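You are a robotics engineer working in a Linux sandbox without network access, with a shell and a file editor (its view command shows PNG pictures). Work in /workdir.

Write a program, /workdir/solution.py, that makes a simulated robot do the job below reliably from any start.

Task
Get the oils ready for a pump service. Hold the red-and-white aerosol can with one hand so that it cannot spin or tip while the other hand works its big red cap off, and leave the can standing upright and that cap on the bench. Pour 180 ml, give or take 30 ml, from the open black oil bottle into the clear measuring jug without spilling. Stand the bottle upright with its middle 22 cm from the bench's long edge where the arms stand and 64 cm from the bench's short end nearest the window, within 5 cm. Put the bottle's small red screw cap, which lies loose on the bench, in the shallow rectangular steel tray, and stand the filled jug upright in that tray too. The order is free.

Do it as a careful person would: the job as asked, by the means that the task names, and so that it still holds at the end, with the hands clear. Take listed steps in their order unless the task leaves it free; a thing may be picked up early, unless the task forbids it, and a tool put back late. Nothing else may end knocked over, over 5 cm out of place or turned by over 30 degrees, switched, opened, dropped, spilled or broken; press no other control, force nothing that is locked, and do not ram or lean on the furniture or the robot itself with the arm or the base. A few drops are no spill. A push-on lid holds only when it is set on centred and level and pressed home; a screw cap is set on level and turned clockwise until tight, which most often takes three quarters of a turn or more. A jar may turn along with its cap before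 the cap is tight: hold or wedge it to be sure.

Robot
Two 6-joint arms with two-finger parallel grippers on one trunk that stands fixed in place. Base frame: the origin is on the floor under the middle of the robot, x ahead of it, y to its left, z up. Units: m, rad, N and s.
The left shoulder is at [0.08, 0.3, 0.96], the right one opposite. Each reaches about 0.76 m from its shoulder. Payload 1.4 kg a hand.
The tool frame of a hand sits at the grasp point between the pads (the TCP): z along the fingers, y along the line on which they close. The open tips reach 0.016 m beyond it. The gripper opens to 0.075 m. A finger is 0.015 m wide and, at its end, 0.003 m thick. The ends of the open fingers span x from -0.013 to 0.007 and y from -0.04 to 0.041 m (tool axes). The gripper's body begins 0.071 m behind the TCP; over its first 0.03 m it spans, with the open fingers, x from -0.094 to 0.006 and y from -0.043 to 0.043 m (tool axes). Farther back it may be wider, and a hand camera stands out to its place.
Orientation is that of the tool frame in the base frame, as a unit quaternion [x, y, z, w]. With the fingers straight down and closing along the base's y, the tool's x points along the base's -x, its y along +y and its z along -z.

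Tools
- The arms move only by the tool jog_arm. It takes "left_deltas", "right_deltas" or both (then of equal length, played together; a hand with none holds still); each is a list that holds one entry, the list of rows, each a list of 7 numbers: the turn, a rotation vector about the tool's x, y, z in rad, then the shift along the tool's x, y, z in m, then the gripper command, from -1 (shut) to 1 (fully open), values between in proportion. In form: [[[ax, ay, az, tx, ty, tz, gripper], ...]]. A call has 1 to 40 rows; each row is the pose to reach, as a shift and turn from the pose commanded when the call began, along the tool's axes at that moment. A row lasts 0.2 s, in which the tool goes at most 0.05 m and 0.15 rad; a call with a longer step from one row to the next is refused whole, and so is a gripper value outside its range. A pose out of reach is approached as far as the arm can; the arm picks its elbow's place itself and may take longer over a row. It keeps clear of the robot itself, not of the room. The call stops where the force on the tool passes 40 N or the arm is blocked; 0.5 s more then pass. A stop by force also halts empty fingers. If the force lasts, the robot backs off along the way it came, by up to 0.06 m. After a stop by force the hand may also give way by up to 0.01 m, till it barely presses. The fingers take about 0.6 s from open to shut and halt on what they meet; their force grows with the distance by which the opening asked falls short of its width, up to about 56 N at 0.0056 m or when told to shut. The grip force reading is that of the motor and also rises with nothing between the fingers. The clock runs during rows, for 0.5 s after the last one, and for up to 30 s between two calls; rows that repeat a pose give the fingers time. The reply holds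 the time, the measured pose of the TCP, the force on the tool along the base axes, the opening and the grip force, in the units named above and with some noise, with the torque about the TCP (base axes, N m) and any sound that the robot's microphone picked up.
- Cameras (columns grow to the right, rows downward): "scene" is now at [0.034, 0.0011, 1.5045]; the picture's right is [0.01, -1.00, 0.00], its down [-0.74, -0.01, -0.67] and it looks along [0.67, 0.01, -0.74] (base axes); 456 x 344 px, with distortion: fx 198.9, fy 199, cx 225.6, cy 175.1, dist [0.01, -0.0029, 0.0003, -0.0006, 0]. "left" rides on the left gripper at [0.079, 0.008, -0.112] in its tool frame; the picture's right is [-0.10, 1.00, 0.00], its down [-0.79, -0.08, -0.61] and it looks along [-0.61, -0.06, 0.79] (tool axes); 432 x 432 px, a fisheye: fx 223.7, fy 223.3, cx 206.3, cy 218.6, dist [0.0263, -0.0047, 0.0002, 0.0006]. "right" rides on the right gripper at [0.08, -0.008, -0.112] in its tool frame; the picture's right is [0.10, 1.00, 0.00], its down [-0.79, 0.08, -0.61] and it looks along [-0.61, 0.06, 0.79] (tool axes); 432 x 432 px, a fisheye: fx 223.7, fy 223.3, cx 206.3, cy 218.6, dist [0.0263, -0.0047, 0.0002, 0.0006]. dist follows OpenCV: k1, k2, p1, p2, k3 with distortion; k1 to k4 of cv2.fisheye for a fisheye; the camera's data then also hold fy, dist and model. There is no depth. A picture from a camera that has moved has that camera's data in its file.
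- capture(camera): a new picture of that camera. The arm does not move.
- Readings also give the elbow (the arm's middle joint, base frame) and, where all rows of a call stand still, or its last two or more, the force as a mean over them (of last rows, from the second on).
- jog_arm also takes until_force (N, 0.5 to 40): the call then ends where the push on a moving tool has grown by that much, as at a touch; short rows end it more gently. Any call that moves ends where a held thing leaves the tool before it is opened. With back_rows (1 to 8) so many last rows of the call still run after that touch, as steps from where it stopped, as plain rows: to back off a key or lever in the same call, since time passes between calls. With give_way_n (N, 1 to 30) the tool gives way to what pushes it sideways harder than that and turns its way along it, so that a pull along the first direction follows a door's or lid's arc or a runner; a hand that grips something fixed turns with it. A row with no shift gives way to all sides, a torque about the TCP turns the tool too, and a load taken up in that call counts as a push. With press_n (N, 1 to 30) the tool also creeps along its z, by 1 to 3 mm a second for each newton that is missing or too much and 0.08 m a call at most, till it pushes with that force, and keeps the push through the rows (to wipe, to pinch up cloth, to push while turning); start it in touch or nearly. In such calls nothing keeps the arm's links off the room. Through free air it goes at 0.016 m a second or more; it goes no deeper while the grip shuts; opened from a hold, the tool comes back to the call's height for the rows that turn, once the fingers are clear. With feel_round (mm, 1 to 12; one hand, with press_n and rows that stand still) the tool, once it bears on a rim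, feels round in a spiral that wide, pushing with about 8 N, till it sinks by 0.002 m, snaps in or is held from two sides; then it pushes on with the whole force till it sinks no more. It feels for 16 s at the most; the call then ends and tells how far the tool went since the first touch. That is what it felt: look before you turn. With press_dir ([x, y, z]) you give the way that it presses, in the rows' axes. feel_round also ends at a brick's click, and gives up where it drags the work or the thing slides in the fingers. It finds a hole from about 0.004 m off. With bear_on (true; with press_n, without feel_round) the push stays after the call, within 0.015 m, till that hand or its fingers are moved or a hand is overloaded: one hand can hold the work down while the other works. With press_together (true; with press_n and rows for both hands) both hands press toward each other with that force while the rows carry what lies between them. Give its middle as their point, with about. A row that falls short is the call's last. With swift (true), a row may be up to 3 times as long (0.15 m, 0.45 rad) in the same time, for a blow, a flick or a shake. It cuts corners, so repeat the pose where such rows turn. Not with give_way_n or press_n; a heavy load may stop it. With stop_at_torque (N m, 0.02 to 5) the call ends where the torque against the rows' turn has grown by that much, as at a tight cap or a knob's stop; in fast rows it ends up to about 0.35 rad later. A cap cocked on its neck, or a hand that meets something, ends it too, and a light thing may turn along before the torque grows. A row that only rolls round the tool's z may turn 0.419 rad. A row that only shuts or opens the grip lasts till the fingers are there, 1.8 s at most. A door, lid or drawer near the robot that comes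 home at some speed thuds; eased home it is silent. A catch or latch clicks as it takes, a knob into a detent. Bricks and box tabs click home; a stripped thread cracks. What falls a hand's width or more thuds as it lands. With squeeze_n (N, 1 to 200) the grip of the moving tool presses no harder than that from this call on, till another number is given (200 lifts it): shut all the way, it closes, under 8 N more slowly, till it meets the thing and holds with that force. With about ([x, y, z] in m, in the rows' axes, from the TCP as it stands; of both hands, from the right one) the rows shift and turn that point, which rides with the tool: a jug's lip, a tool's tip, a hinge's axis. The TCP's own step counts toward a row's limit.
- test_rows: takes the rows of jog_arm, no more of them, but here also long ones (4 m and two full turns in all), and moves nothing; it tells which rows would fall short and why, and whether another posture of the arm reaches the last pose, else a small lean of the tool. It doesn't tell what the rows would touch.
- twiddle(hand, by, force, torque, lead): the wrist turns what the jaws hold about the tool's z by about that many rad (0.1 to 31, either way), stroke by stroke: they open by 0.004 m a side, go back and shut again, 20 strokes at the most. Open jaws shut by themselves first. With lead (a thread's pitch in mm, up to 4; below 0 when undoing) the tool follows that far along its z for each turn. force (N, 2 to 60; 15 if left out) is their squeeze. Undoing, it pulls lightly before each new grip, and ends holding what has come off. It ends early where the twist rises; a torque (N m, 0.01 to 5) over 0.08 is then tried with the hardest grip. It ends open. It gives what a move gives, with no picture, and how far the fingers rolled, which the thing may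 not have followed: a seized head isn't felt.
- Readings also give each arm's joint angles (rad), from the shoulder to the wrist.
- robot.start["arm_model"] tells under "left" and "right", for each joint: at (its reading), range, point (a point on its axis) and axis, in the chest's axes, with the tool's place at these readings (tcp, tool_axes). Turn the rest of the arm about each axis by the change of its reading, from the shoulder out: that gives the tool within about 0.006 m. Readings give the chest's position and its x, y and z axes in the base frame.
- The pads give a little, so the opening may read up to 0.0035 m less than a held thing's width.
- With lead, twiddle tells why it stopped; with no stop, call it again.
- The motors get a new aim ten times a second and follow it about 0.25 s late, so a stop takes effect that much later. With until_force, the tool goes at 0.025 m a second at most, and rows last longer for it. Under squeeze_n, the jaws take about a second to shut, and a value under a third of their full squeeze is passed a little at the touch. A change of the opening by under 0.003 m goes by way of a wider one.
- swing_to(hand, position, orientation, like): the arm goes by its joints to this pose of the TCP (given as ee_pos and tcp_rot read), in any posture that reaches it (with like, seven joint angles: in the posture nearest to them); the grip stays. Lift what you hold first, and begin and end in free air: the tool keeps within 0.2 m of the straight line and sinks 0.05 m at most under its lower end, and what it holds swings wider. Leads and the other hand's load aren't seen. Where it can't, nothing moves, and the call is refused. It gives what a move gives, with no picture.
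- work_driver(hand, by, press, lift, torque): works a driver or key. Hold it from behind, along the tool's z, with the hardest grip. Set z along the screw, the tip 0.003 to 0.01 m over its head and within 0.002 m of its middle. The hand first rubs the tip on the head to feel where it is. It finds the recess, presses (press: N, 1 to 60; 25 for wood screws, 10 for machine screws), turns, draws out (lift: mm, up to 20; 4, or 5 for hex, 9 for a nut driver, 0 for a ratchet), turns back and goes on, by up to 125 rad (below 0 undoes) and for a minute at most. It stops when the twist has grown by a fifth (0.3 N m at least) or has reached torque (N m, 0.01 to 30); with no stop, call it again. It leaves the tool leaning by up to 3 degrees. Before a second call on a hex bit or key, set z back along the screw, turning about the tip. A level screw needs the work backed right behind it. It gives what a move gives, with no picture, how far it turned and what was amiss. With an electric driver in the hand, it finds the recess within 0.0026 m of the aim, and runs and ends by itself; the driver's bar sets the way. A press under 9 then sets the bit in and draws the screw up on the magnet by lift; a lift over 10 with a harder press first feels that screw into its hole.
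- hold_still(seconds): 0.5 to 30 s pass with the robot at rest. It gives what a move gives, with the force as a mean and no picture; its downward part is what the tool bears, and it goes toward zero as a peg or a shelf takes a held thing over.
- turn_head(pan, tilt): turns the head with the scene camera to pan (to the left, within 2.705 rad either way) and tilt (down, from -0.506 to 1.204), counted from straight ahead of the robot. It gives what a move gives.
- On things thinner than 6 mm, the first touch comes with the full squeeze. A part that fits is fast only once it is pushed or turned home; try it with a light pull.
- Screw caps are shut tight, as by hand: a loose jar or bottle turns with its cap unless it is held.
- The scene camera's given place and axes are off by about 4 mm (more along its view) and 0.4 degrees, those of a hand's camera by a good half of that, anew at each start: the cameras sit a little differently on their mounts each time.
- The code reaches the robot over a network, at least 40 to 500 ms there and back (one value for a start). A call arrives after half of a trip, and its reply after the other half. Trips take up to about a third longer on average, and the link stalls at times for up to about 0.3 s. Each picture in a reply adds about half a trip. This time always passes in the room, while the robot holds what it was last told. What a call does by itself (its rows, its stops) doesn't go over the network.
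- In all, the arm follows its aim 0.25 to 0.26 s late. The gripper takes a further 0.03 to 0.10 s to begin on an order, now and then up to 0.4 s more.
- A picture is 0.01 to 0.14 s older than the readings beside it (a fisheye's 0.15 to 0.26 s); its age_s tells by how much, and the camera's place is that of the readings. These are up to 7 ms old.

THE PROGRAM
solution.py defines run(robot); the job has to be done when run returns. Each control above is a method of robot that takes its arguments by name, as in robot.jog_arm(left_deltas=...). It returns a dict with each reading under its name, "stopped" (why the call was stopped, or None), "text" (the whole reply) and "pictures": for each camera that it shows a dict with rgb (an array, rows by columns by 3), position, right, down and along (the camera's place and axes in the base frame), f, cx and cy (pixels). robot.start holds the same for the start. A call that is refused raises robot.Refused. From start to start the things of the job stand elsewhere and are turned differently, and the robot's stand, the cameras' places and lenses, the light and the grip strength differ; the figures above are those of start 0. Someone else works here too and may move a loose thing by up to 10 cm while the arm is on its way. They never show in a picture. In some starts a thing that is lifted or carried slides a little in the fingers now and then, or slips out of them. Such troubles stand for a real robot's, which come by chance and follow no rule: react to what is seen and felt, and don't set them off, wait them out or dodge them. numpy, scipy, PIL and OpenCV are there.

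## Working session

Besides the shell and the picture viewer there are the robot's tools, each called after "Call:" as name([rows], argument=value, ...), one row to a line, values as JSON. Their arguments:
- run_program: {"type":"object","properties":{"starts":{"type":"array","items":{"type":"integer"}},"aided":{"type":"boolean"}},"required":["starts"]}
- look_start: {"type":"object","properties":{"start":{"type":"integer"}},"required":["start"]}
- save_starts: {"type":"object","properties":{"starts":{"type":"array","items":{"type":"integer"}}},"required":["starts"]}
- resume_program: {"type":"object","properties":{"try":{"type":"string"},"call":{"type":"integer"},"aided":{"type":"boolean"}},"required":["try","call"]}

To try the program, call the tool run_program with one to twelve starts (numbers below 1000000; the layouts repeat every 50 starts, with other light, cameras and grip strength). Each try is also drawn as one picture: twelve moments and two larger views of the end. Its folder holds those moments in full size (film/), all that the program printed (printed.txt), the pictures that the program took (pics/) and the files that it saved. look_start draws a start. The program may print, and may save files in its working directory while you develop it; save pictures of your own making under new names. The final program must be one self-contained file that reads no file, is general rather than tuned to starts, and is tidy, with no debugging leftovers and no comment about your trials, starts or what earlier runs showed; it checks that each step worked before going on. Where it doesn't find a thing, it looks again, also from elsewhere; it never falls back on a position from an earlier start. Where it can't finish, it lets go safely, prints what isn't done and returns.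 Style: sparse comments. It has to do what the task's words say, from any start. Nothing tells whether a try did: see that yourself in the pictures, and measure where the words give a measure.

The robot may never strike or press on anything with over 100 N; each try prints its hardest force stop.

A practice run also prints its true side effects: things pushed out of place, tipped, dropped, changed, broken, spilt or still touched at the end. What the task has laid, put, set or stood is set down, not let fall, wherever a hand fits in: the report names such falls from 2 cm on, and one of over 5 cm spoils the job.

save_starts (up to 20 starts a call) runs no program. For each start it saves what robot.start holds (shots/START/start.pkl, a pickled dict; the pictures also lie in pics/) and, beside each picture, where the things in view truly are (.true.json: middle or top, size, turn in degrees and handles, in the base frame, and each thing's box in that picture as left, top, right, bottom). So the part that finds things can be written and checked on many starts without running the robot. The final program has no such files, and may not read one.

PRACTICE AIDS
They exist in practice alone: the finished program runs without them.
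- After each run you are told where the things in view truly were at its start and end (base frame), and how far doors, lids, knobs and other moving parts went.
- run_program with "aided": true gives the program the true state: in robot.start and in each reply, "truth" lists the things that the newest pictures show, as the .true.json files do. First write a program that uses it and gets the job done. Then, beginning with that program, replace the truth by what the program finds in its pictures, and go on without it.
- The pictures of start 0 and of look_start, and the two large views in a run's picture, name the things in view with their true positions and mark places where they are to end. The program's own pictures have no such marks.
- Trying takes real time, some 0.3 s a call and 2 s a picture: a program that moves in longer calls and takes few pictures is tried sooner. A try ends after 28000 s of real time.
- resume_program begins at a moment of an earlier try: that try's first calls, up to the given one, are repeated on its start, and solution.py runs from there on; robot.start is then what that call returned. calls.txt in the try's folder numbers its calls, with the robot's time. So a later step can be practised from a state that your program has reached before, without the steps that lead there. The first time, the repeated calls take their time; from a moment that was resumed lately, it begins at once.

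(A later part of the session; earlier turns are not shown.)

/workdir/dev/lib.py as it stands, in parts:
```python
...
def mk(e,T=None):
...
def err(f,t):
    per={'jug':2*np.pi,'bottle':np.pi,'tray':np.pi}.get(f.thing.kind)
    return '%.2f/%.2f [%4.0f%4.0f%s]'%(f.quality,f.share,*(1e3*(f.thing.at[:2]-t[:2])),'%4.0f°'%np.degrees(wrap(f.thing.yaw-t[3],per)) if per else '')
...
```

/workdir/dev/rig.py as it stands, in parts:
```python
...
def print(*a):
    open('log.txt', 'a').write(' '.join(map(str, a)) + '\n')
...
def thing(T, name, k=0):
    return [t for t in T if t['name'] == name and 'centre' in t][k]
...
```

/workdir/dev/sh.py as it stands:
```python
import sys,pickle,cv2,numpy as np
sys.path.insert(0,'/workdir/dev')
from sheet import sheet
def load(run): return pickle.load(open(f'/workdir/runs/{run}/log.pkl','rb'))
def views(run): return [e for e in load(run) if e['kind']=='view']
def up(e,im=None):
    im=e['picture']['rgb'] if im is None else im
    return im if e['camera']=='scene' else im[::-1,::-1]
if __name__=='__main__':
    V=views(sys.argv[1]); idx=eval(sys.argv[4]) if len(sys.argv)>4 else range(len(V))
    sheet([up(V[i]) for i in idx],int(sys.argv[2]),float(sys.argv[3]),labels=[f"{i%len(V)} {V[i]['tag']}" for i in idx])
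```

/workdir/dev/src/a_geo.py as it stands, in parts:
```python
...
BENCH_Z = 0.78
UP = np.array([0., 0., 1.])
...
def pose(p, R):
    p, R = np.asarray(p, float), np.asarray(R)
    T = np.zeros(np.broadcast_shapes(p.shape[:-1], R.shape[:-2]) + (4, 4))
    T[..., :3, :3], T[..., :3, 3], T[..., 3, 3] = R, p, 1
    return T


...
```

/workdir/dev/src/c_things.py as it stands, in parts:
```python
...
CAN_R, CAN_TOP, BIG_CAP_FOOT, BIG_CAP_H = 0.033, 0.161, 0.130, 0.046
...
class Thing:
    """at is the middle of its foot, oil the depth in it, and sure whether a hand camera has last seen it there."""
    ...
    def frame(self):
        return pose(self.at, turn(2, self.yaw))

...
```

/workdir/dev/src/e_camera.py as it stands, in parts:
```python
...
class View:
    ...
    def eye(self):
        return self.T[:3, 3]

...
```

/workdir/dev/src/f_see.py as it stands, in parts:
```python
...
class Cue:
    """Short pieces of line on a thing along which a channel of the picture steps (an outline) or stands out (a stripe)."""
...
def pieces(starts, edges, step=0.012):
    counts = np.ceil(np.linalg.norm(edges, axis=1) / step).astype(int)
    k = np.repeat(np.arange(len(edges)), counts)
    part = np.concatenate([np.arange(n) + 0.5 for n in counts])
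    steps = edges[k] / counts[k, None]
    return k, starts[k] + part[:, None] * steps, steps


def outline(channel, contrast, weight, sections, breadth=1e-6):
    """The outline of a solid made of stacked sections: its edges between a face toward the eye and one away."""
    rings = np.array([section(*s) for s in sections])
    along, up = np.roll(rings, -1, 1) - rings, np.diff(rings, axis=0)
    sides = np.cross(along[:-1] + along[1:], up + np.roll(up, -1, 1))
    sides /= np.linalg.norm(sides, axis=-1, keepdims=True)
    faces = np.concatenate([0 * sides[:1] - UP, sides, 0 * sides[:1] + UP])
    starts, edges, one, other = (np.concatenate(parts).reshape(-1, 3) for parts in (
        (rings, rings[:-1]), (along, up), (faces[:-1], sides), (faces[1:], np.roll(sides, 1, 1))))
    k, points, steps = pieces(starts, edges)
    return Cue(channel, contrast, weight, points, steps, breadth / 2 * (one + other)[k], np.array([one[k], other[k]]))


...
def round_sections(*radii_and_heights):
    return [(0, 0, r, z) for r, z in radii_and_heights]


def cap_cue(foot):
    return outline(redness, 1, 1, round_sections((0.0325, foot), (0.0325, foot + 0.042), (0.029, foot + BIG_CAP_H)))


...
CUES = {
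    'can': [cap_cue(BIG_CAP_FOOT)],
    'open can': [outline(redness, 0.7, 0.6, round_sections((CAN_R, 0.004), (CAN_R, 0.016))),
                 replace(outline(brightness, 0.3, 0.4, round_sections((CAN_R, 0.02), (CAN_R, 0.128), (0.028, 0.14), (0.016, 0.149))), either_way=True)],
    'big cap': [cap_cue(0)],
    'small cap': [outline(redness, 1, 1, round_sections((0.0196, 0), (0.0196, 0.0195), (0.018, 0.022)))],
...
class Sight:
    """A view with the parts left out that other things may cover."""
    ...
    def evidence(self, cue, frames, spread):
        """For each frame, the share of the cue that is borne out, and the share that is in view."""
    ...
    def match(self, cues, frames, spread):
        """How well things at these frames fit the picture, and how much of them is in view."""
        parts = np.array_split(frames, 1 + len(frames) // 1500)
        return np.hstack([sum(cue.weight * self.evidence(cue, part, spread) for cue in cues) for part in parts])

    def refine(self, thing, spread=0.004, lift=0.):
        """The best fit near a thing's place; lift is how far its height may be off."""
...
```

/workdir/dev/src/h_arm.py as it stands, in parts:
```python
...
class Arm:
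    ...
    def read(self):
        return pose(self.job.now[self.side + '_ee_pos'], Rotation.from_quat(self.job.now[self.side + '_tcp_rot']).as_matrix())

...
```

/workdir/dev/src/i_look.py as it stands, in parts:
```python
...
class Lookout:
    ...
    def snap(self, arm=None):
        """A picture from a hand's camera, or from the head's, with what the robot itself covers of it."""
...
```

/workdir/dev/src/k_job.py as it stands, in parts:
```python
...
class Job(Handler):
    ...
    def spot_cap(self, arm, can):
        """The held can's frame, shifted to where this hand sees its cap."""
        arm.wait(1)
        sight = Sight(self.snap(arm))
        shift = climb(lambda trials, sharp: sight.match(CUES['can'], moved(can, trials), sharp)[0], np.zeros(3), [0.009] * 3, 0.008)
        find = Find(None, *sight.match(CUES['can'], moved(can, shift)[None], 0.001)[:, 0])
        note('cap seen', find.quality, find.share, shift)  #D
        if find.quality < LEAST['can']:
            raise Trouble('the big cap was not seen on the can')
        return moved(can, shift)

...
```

View /workdir/v/a.png

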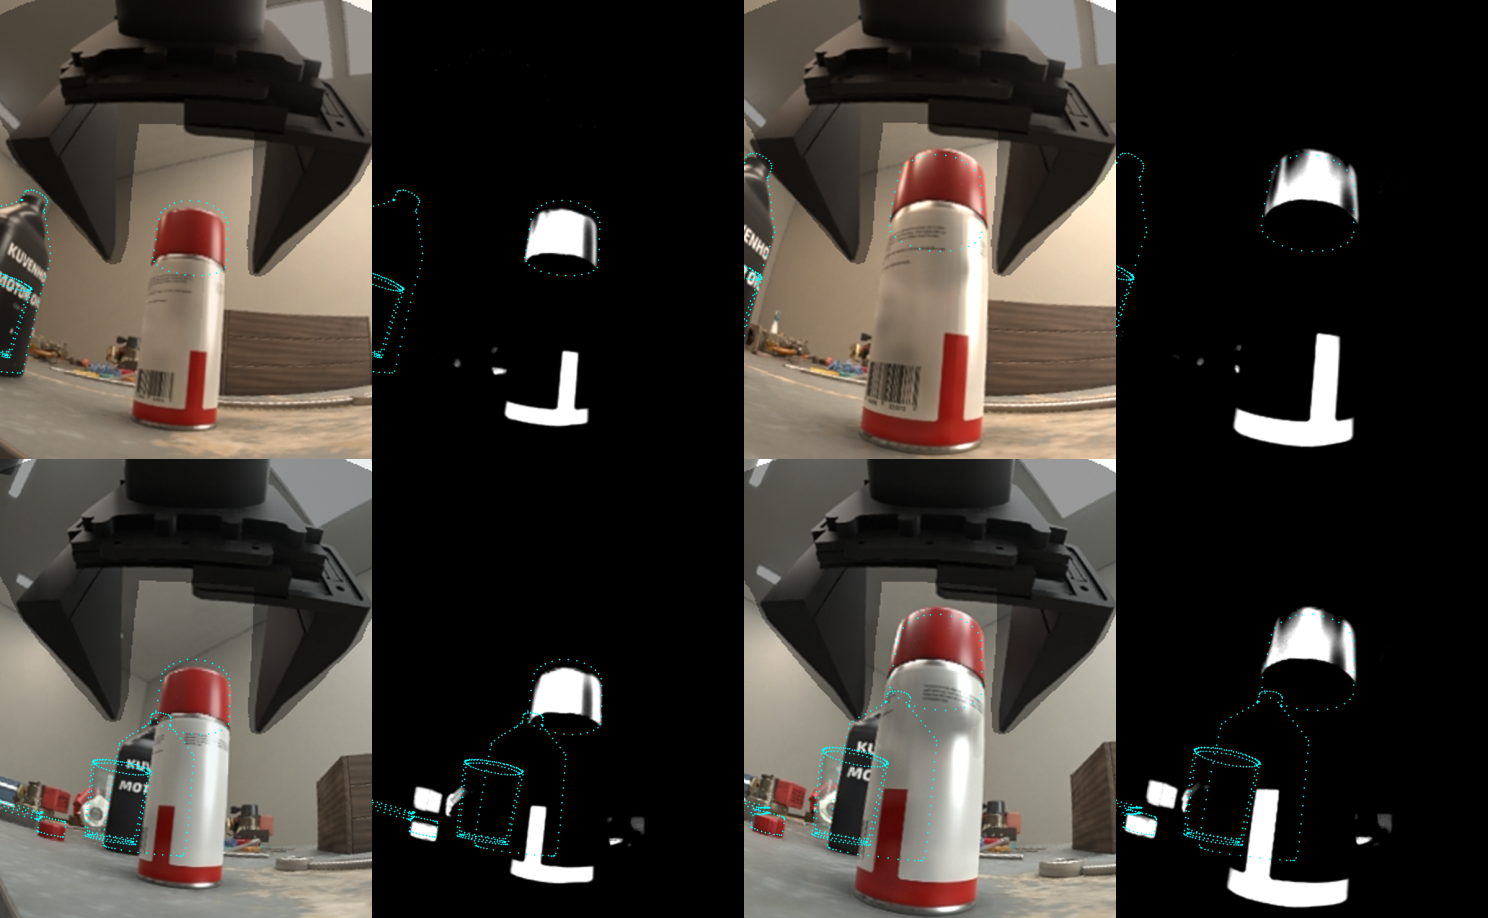

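```bash
cd /workdir; python - <<'EOF'
p='dev/src/f_see.py'; s=open(p).read()
s=s.replace('''def outline(channel, contrast, weight, sections, breadth=1e-6):
    """The outline of a solid made of stacked sections: its edges between a face toward the eye and one away."""''','''def outline(channel, contrast, weight, sections, breadth=1e-6, joined=()):
    """The outline of a solid made of stacked sections: its edges between a face toward the eye and one away.

    Where an end (0 the lower, -1 the upper) is joined to more of the thing, only its near side shows.
    """''')
s=s.replace('''    starts, edges, one, other = (np.concatenate(parts).reshape(-1, 3) for parts in (
        (rings, rings[:-1]), (along, up), (faces[:-1], sides), (faces[1:], np.roll(sides, 1, 1))))
    k, points, steps = pieces(starts, edges)
    return Cue(channel, contrast, weight, points, steps, breadth / 2 * (one + other)[k], np.array([one[k], other[k]]))
''','''    outward = (faces[:-1] + faces[1:]) / 2
    for end in joined:
        outward[end], faces[end] = faces[end], 0
    starts, edges, outward, one, other = (np.concatenate(parts).reshape(-1, 3) for parts in (
        (rings, rings[:-1]), (along, up), (outward, sides), (faces[:-1], sides), (faces[1:], np.roll(sides, 1, 1))))
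    k, points, steps = pieces(starts, edges)
    return Cue(channel, contrast, weight, points, steps, breadth * outward[k], np.array([one[k], other[k]]))
''')
s=s.replace('''def cap_cue(foot):
    return outline(redness, 1, 1, round_sections((0.0325, foot), (0.0325, foot + 0.042), (0.029, foot + BIG_CAP_H)))
''','''def cap_cue(weight, foot, joined=()):
    return outline(redness, 1, weight, round_sections((0.0325, foot), (0.0325, foot + 0.042), (0.029, foot + BIG_CAP_H)), joined=joined)


def band_cue(weight):
    return outline(redness, 1, weight, round_sections((CAN_R, 0.004), (CAN_R, 0.016)), joined=(0, -1))
''')
s=s.replace("[cap_cue(BIG_CAP_FOOT)]","[cap_cue(0.65, BIG_CAP_FOOT, [0]), band_cue(0.35)]").replace("[cap_cue(0)]","[cap_cue(1, 0)]")
s=s.replace("[outline(redness, 0.7, 0.6, round_sections((CAN_R, 0.004), (CAN_R, 0.016))),","[band_cue(0.6),")
open(p,'w').write(s)
p='dev/src/k_job.py'; s=open(p).read()
s=s.replace("sight.match(CUES['can'], moved","sight.match(cues, moved").replace("        sight = Sight(self.snap(arm))\n","        sight, cues = Sight(self.snap(arm)), [cap_cue(1, BIG_CAP_FOOT, [0])]\n")
open(p,'w').write(s)
EOF
cat > dev/t46.py <<'EOF'
exec(open('/workdir/dev/lib.py').read())
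from scipy.optimize import minimize
data=[]
for r in ('013_start0','013_start2','010_start0'):
    V=views(r); n=0
    for i,e in enumerate(V):
        if e['camera']!='scene' and e['things'].get('can',[0])[0]=='can' and not any(a['held'] for a in e['arms'].values()) and n<5:
            v=mk(e); t=e['truth']['can']; at=np.r_[t[:2],BENCH_Z]; d=np.linalg.norm(at+.08*UP-v.eye)
            if d>.3: continue
            n+=1; S=Sight(v); f=S.refine(Thing('can',at),.006,.004); data.append((S,f.thing.at))
            print(r[-7:],i,'%.2f'%d,err(f,t),'z %.0f'%(1e3*(f.thing.at[2]-BENCH_Z)),[np.round(S.evidence(c,f.thing.frame[None],.001)[:,0],2).tolist() for c in CUES['can']])
def cues(p):
    return [outline(redness,1,.65,round_sections((p[0],p[1]),(p[0]-p[7],p[2]-.004),(p[3],p[2])),joined=[0]),outline(redness,1,.35,round_sections((p[4],p[5]),(p[4],p[6])),joined=(0,-1))]
p=np.array([.0325,.130,.176,.029,.033,.004,.016,0]); at=[d[1] for d in data]
for it in range(3):
    for j in (0,1,2,3,5,6,7):
        T=p[j]+np.linspace(-.002,.002,9); sc=[]
        for x in T:
            q=p.copy(); q[j]=x; C=cues(q); sc.append(np.mean([S.match(C,pose(a,np.eye(3))[None],.0007)[0,0] for (S,_),a in zip(data,at)]))
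        p[j]=T[np.argmax(sc)]
    CUES['can']=cues(p); F=[S.refine(Thing('can',a),.002,.003) for (S,_),a in zip(data,at)]; at=[f.thing.at for f in F]
    print(1e3*p,np.mean([f.quality for f in F]))
EOF
python dev/t46.py; awk '/== fill_jug/{f=1} f' runs/013_start0/log.txt | grep -v '   ~' | grep -vE "trust 0(.5)?$|match|^review$|^overlook|scene" | awk '/== uncap/{s=1} /== (fill|stand|stow)/{s=0} !s' | cut -c1-150 | head -150
```

```text
_start0 8 0.29 0.43/0.95 [  -3   3] z -3 [[0.43, 0.92], [0.36, 1.0]]
_start0 12 0.28 0.49/1.00 [  -3   3] z -3 [[0.55, 1.0], [0.38, 1.0]]
_start0 14 0.23 0.40/1.00 [  -2   5] z -5 [[0.36, 1.0], [0.48, 1.0]]
_start0 15 0.17 0.39/1.00 [  -3   2] z -4 [[0.33, 1.0], [0.51, 1.0]]
_start0 16 0.27 0.46/1.00 [  -3   4] z -2 [[0.52, 1.0], [0.36, 1.0]]
_start2 8 0.30 0.52/0.96 [   0  -2] z -2 [[0.54, 0.94], [0.41, 1.0]]
_start2 9 0.22 0.57/0.46 [   2  -4] z -0 [[0.4, 0.71], [0.0, 0.0]]
_start2 10 0.29 0.46/1.00 [   2  -5] z -3 [[0.5, 1.0], [0.39, 1.0]]
_start2 11 0.29 0.50/0.96 [   2  -3] z -3 [[0.54, 0.94], [0.37, 1.0]]
_start2 12 0.28 0.47/1.00 [   0  -3] z -1 [[0.53, 1.0], [0.36, 1.0]]
_start0 12 0.28 0.48/1.00 [  -1   5] z -1 [[0.54, 1.0], [0.38, 1.0]]
_start0 14 0.23 0.41/1.00 [  -2   6] z -4 [[0.37, 1.0], [0.48, 1.0]]
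_start0 15 0.17 0.40/1.00 [  -3   3] z -3 [[0.34, 1.0], [0.52, 1.0]]
[ 32.  130.5 176.   29.   33.    4.   15.5   0. ] 0.46870027860604435
[ 32.  130.5 176.   29.   33.    4.   15.5   0. ] 0.46883531931932243
[ 32.  130.5 176.   29.   33.    4.   15.5   0. ] 0.4688752697397207
== fill_jug
view 31 right seen.review
register [-0.3 -1.3 0.8 0.1 -0.1 -0.1]
   can 0.46/1.00<-5 5 0> shift [-9.6 -3.1 0.0] trust 1
grip bottle 0.02361 (right 3)
grip bottle 0.02361 (right 3)
view 32 right reach.review
register [-0.4 0.5 1.8 -0.2 -0.1 -0.1]
   far 0.37/1.00<-4 2 1 1d>
   bottle 0.37/1.00<-4 2 1 1d> shift [2.6 1.3 0.0] trust 1
view 34 right reach.confirm
   bottle 0.47/1.00<-1 2 -4 -1d> shift [3.1 0.5 -4.0] trust 1
view 35 right reach.confirm
   bottle 0.45/0.88<-3 5 -5 6d> shift [-1.7 2.3 -1.5] trust 1
closed bottle 0.0573
view 36 right pick.close (bottle [1.2 -1.1 4.1] tilt 0)
pour plan 0.09925 (0.2618 1) [487.4 181.8 903.1] -0.7854
view 37 left line_up.review (bottle [0.7 -1.1 4.3] tilt 0)
register [0.1 0.0 2.0 0.1 0.3 0.2]
   jug 0.44/1.00<-4 1 1 0d> shift [2.2 1.9 0.0] trust 1
view 39 left pour.line_up (bottle [0.5 -2.5 1.4] tilt 1)
from the post 0.36/0.94<-6 5 1 0d> [-2.5 4.1 0.0]
view 40 left fill.gauge (bottle [-2.5 6.9 -1.6] tilt 77)
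gauge 3 6 2.6936946 3.875514
pour 340.3 76 0
view 41 left fill.gauge (bottle [-1.9 6.7 -1.7] tilt 79)
gauge 3.25 7.25 1.9509507 5.04596
pour 341.7 78 0
view 42 left fill.gauge (bottle [-2.0 6.9 -2.4] tilt 81)
gauge 4 6 2.3190536 2.7385824
pour 343 80 0
view 43 left fill.gauge (bottle [-2.0 7.0 -2.1] tilt 83)
gauge 3 5.75 2.5168896 4.539975
pour 344.3 82 0
view 44 left fill.gauge (bottle [-2.2 7.5 -3.2] tilt 85)
gauge 3.5 5.75 2.3571074 2.798246
pour 345.6 84 0
view 45 left fill.gauge (bottle [-2.1 6.6 -2.9] tilt 87)
gauge 3.25 3.5 2.333246 1.4534302
pour 346.9 86 0
view 46 left fill.gauge (bottle [-2.7 7.6 -3.1] tilt 88)
gauge 4.75 18.5 1.6358969 2.9046972
pour 348.1 87 0
view 47 left fill.gauge (bottle [-2.2 6.9 -4.1] tilt 89)
gauge 4.5 17.5 1.3852684 3.5024524
pour 349.2 88 0
view 48 left fill.gauge (bottle [-1.7 7.5 -3.0] tilt 91)
gauge 3 18.75 2.2028966 2.4115622
pour 350.3 89 0
view 49 left fill.gauge (bottle [-1.8 7.4 -4.1] tilt 92)
gauge 4 19.75 1.78592 10.883616
pour 351.6 90 0
view 50 left fill.gauge (bottle [-1.9 7.6 -3.1] tilt 92)
gauge 3 13.75 35.06685 12.027894
pour 352.6 91 0
view 51 left fill.gauge (bottle [-2.4 7.9 -3.7] tilt 93)
gauge 4 9.25 81.42179 89.73649
pour 353.8 92 37.52
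view 52 left fill.gauge (bottle [-2.3 7.4 -3.8] tilt 94)
gauge 4.25 10.25 82.42979 114.31504
pour 354.7 92.12 42.93
view 53 left fill.gauge (bottle [-2.3 7.2 -3.8] tilt 94)
gauge 4.5 11.75 79.40845 127.730385
pour 355.6 92.12 51.98
view 54 left fill.gauge (bottle [-2.6 6.9 -4.1] tilt 94)
gauge 4.5 14 78.23203 138.83446
pour 356.4 93.12 68.35
view 55 left fill.gauge (bottle [-2.6 7.1 -4.1] tilt 95)
gauge 4.25 16.25 76.621025 120.599754
pour 357.5 93.5 86.68
view 56 left fill.gauge (bottle [-2.6 7.0 -3.7] tilt 95)
gauge 4.25 18.25 75.634796 132.63536
pour 358.4 93.5 101.4
view 57 left fill.gauge (bottle [-2.6 7.1 -3.8] tilt 95)
gauge 4.5 19.75 75.761566 153.8192
pour 359.2 93.68 110.7
view 58 left fill.gauge (bottle [-2.6 7.1 -3.4] tilt 95)
gauge 4.5 21 76.79974 175.70987
pour 360.1 94.08 120
view 59 left fill.gauge (bottle [-2.5 7.3 -3.9] tilt 96)
gauge 4.25 22.5 74.862305 172.9242
pour 361 94.59 133.1
view 60 left fill.gauge (bottle [-2.5 7.1 -3.7] tilt 96)
gauge 4.5 23.75 74.782555 176.29405
pour 361.9 94.59 140.6
view 61 left fill.gauge (bottle [-2.5 7.3 -3.9] tilt 96)
gauge 4.5 25 75.84956 180.72365
pour 362.8 94.59 150.1
view 62 left fill.gauge (bottle [-2.2 6.9 -3.4] tilt 96)
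gauge 4.25 25.75 74.27745 186.33806
pour 363.6 94.59 157.6
view 63 left fill.gauge (bottle [-2.4 7.2 -3.0] tilt 96)
gauge 4.25 26.25 75.09498 177.89198
pour 364.5 94.59 161.4
view 64 left fill.gauge (bottle [-2.5 7.5 -3.9] tilt 96)
gauge 4.5 26.75 75.74024 153.0831
pour 365.4 94.63 163.3
view 65 left fill.gauge (bottle [-2.4 7.4 -4.1] tilt 96)
gauge 4.5 28.25 74.56612 191.00453
pour 366.2 95.11 174.7
view 66 left pour.gauge (bottle [-1.3 5.6 -1.9] tilt 75)
gauge 5 28.25 48.747734 225.98253
pour 369.5 74 170.9
== stand_bottle
place bottle 0.04 [608.0 -175.3 780.0]
view 67 right place.review (bottle [0.6 -1.7 3.7] tilt 0)
view 69 right stand_bottle.place (bottle [1.2 -1.9 5.0] tilt 0)
view 70 right stand_bottle.place
== stow_cap
grip small cap 0.03932 (left 9)
view 71 left seen.review
register [1.4 -0.9 -1.2 -0.3 -0.1 0.0]
   tray 0.74/1.00<-8 2 0 0d> shift [-0.6 1.6 0.0] trust 1
grip small cap 0.03932 (left 9)
view 72 left reach.review
register [2.1 4.6 0.1 0.6 -0.4 -0.1]
   far 0.36/0.86<6 -16 1 -17d>
   small cap 0.59/1.00<-8 -2 0> shift [-3.3 -3.8 0.0] trust 1
review bottle:moved
grip small cap 0.03932 (left 9)
view 74 left reach.review
register [0.3 2.6 -1.0 0.4 -0.4 -0.1]
   far 0.36/0.83<1 -12 1 -15d>
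   small cap 0.60/1.00<-7 -1 0> shift [1.0 1.3 0.0] trust 1
view 76 left reach.confirm
   small cap 0.60/1.00<-4 2 -2> shift [2.8 2.6 -1.5] trust 1
view 77 left reach.confirm
   small cap 0.63/1.00<-3 4 -3> shift [1.3 1.7 -1.7] trust 1
closed small cap 0.0387
view 78 left pick.close (small cap [2.7 -3.8 2.7] tilt 0)
place small cap 0.01421 [546.5 362.0 782.0]
view 79 left place.review (small cap [8.8 -11.6 4.2] tilt 1)
view 81 left stow.place (small cap [8.4 -10.7 4.1] tilt 1)
view 82 left stow.place
view 83 left seen.review
register [1.5 -1.2 -1.8 -0.6 -0.2 -0.5]
   small cap 0.57/1.00<-9 7 1> shift [0.2 -5.8 0.0] trust 1
== stow_jug
view 84 left seen.review
register [0.6 -0.3 -1.3 -0.3 -0.1 -0.0]
   tray 0.69/1.00<-10 3 0 0d> shift [-0.5 -1.8 0.0] trust 1
grip jug 0.03966 (left 56)
view 85 left reach.review
register failed
   jug 0.53/0.97<-7 -3 1 0d> shift [-0.6 -3.0 0.0] trust 1
view 87 left reach.confirm
   jug 0.39/0.63<-5 1 1 0d> shift [1.9 3.4 0.0] trust 1
view 88 left reach.confirm
   jug 0.52/0.76<-4 -1 1 0d> shift [1.3 -2.0 0.0] trust 1
closed jug 0.0053
```

```bash
cd /workdir && cat dev/build.sh && wc -l dev/src/* && cat dev/src/a_geo.py dev/src/c_things.py
```

```text
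#!/bin/bash
cd /workdir
if [ "$1" = final ]; then cat $(ls dev/src/[a-y]_*.py) | grep -v '#D$' > solution.py; else cat dev/src/[a-z]_*.py > solution.py; fi
python -m py_compile solution.py && rm -rf __pycache__
  100 dev/src/a_geo.py
  100 dev/src/b_kin.py
  107 dev/src/c_things.py
   70 dev/src/d_plan.py
   85 dev/src/e_camera.py
  128 dev/src/f_reg.py
  268 dev/src/f_see.py
   26 dev/src/g_gauge.py
  101 dev/src/h_arm.py
  273 dev/src/i_look.py
  178 dev/src/j_hand.py
  352 dev/src/k_job.py
   61 dev/src/z_debug.py
 1849 total
"""Uncaps the aerosol can, pours 180 ml of oil, and puts the bottle, its cap and the jug in their places."""
import itertools
from collections import Counter
from dataclasses import dataclass, replace

import cv2
import numpy as np
from scipy.spatial import cKDTree
from scipy.spatial.transform import Rotation

BENCH_Z = 0.78
UP = np.array([0., 0., 1.])
SIDES = ('left', 'right')


class Trouble(Exception):
    """A step did not work and may be tried again."""


class Cramped(Trouble):
    """No way was found with the clearance asked for."""


# ---------------------------------------------------------------- geometry

def rot(v):
    v = np.asarray(v, float)
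    return Rotation.from_rotvec(v.reshape(-1, 3)).as_matrix().reshape(v.shape + (3,))


def rotvec(R):
    return Rotation.from_matrix(R.reshape(-1, 3, 3)).as_rotvec().reshape(R.shape[:-1])


def turn(axis, angle):
    return rot(np.multiply.outer(angle, np.eye(3)[axis]))


def dot(a, b):
    return np.einsum('...i,...i', a, b)


def heading(angle):
    return np.stack([np.cos(angle), np.sin(angle), np.zeros_like(angle)], -1)


def bearing(v):
    return np.arctan2(v[..., 1], v[..., 0])


def wrap(angle, period=2 * np.pi):
    return (angle + period / 2) % period - period / 2


def apart(a, b):
    return np.hypot(*(np.asarray(a)[:2] - np.asarray(b)[:2]))


def grid(*axes):
    return np.stack(np.meshgrid(*axes, indexing='ij'), -1).reshape(-1, len(axes))


def aimed(azimuth, dip, roll=0.):
    """Tool axes for fingers that point along an azimuth and dip below the horizontal."""
    return turn(2, azimuth) @ turn(1, np.pi / 2 + np.asarray(dip)) @ turn(2, roll)


def pose(p, R):
    p, R = np.asarray(p, float), np.asarray(R)
    T = np.zeros(np.broadcast_shapes(p.shape[:-1], R.shape[:-2]) + (4, 4))
    T[..., :3, :3], T[..., :3, 3], T[..., 3, 3] = R, p, 1
    return T


def moved(T, shift):
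    return pose(T[..., :3, 3] + shift, T[..., :3, :3])


def apply(T, points):
    return points @ np.swapaxes(T[..., :3, :3], -1, -2) + T[..., None, :3, 3]


def offset(a, b):
    """Shift and turn from pose a to pose b, in base axes."""
    return np.concatenate([b[..., :3, 3] - a[..., :3, 3], rotvec(b[..., :3, :3] @ np.swapaxes(a[..., :3, :3], -1, -2))], -1)


def nudged(T, d):
    return pose(T[..., :3, 3] + d[..., :3], rot(d[..., 3:]) @ T[..., :3, :3])


def line(a, b, step=0.02, swing=0.07):
    d = offset(a, b)
    n = int(max(np.linalg.norm(d[:3]) / step, np.linalg.norm(d[3:]) / swing)) + 1
    return nudged(a, np.outer(np.arange(1, n + 1) / n, d))


def lines(*poses):
    return np.concatenate([poses[0][None]] + [line(a, b) for a, b in zip(poses, poses[1:])])


# ---------------------------------------------------------------- the things

CAN_R, CAN_TOP, BIG_CAP_FOOT, BIG_CAP_H = 0.033, 0.161, 0.130, 0.046
JUG_H, JUG_FLOOR, JUG_INNER, JUG_WALL, JUG_TAPER = 0.145, 0.0025, 0.0475, 0.002, 0.075
TRAY_X, TRAY_Y, TRAY_H, TRAY_FLOOR = 0.092, 0.065, 0.022, 0.002
MOUTH = 0.218

# Upright blocks with rounded corners: x, y, half length, half width, corner radius, bottom, top.
BLOCKS = {kind: np.array(blocks, float) for kind, blocks in {
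    'can': [(0, 0, 0, 0, CAN_R, 0, BIG_CAP_FOOT + BIG_CAP_H)],
    'open can': [(0, 0, 0, 0, CAN_R, 0, CAN_TOP)],
    'big cap': [(0, 0, 0, 0, CAN_R, 0, BIG_CAP_H)],
    'small cap': [(0, 0, 0, 0, 0.02, 0, 0.022)],
    'bottle': [(0, 0, 0.0415, 0.012, 0.017, 0, 0.166), (0, 0, 0.027, 0.006, 0.019, 0.166, 0.19), (0, 0, 0, 0, 0.018, 0.19, 0.223)],
    'jug': [(0, 0, 0, 0, 0.052, 0, 0.035), (0, 0, 0, 0, 0.061, 0.035, JUG_H), (0.08, 0, 0.021, 0.01, 0, 0.03, 0.14), (-0.058, 0, 0, 0, 0.014, 0.125, JUG_H)],
    'tray': [(x, 0, 0, TRAY_Y, 0.003, 0, TRAY_H) for x in (-TRAY_X, TRAY_X)] + [(0, y, TRAY_X, 0, 0.003, 0, TRAY_H) for y in (-TRAY_Y, TRAY_Y)],
    'clutter': [(1, 0, 1, 2, 0, 0, 0.14)],
}.items()}


def section(half_x, half_y, radius, z, n=24):
    u = heading((np.arange(n) + 0.5) * 2 * np.pi / n)
    return np.sign(u) * [half_x, half_y, 0] + radius * u + z * UP


def skin(kind):
    """Points on the surface of a thing, in its own frame."""
    rings = [section(hx, hy, r, z, 12) + [x, y, 0] for x, y, hx, hy, r, z0, z1 in BLOCKS[kind]
             for z in np.linspace(z0, z1, 2 + int((z1 - z0) / 0.045))]
    sides = [(ring + np.roll(ring, 1, 0))[::3] / 2 for ring in rings]
    return np.vstack(rings + sides + [rings[0] / 2])


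@dataclass(eq=False)
class Thing:
    """at is the middle of its foot, oil the depth in it, and sure whether a hand camera has last seen it there."""
    kind: str
    at: np.ndarray
    yaw: float = 0.
    oil: float = 0.
    sure: bool = False

    @property
    def frame(self):
        return pose(self.at, turn(2, self.yaw))

    @property
    def middle(self):
        return self.at + 0.5 * BLOCKS[self.kind][:, 6].max() * UP

    def gap(self, points):
        local, blocks = (points - self.at) @ turn(2, self.yaw), BLOCKS[self.kind]
        dx, dy = (np.abs(local[..., i, None] - blocks[:, i]) - blocks[:, i + 2] for i in (0, 1))
        flat = np.hypot(np.maximum(dx, 0), np.maximum(dy, 0)) + np.minimum(np.maximum(dx, dy), 0) - blocks[:, 4]
        high = local[..., 2, None] - blocks[:, 6]
        return (np.hypot(np.maximum(flat, 0), np.maximum(high, 0)) + np.minimum(np.maximum(flat, high), 0)).min(-1)


@dataclass
class Grips:
    """Ways to take one kind of thing: tool poses in its frame, and the level or downward ways in to them."""
    poses: np.ndarray
    ways: np.ndarray
    merit: np.ndarray
    opening: float
    width: float
    tolerance: float = 0.005


AZIMUTHS = np.arange(48) * np.pi / 24


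def camera_drop(dip):
    return 0.098 * np.cos(dip) - 0.11 * np.sin(dip)


def can_grips():
    azimuth, dip = grid(AZIMUTHS, [0.14, 0.22, 0.3]).T
    p = np.outer(np.maximum(camera_drop(dip) + 0.021, 0.085), UP) - 0.003 * heading(azimuth)
    return Grips(pose(p, aimed(azimuth, dip)), 0.1 * heading(azimuth), -0.04 * dip, OPEN, 0.065)


def bottle_grips():
    azimuth, dip = grid([0, np.pi], [0.15, 0.25, 0.35, 0.45]).T
    p = np.outer(np.maximum(camera_drop(dip) + 0.032, 0.09), UP) - (0.003 + 0.045 * dip[:, None]) * heading(azimuth)
    return Grips(pose(p, aimed(azimuth, dip)), 0.1 * heading(azimuth), -0.02 * dip, OPEN, 0.057)


def neck_grips():
    azimuth, dip = grid(AZIMUTHS, [0.35, 0.55, 0.75]).T
    return Grips(pose(0.215 * UP - 0.003 * heading(azimuth), aimed(azimuth, dip)), 0.06 * heading(azimuth) - 0.04 * UP, 0 * dip, 0.065, 0.032)


def small_cap_grips():
    azimuth, dip = grid(AZIMUTHS, [0.85, 1.05, 1.25]).T
    return Grips(pose(0.02 * UP - 0.005 * heading(azimuth), aimed(azimuth, dip)), 0.015 * heading(azimuth) - 0.07 * UP, 0 * dip, 0.065, 0.0385, 0.0025)


def jug_grips():
    """Pinches on the wall, away from the handle and the spout."""
    azimuth, dip, side = grid(AZIMUTHS[np.abs(np.cos(AZIMUTHS)) > 0.7], [0.75, 0.95], [-1, 1]).T
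    height = JUG_H - 0.018
    p = (JUG_INNER + JUG_WALL / 2 + JUG_TAPER * height) * heading(azimuth + side * np.pi / 2) + height * UP
    R = turn(2, azimuth) @ turn(0, -side * JUG_TAPER) @ aimed(0., dip)
    return Grips(pose(p, R), np.outer(np.ones_like(dip), -0.075 * UP), -0.02 * np.sin(azimuth) ** 2, 0.04, 0.002)
```

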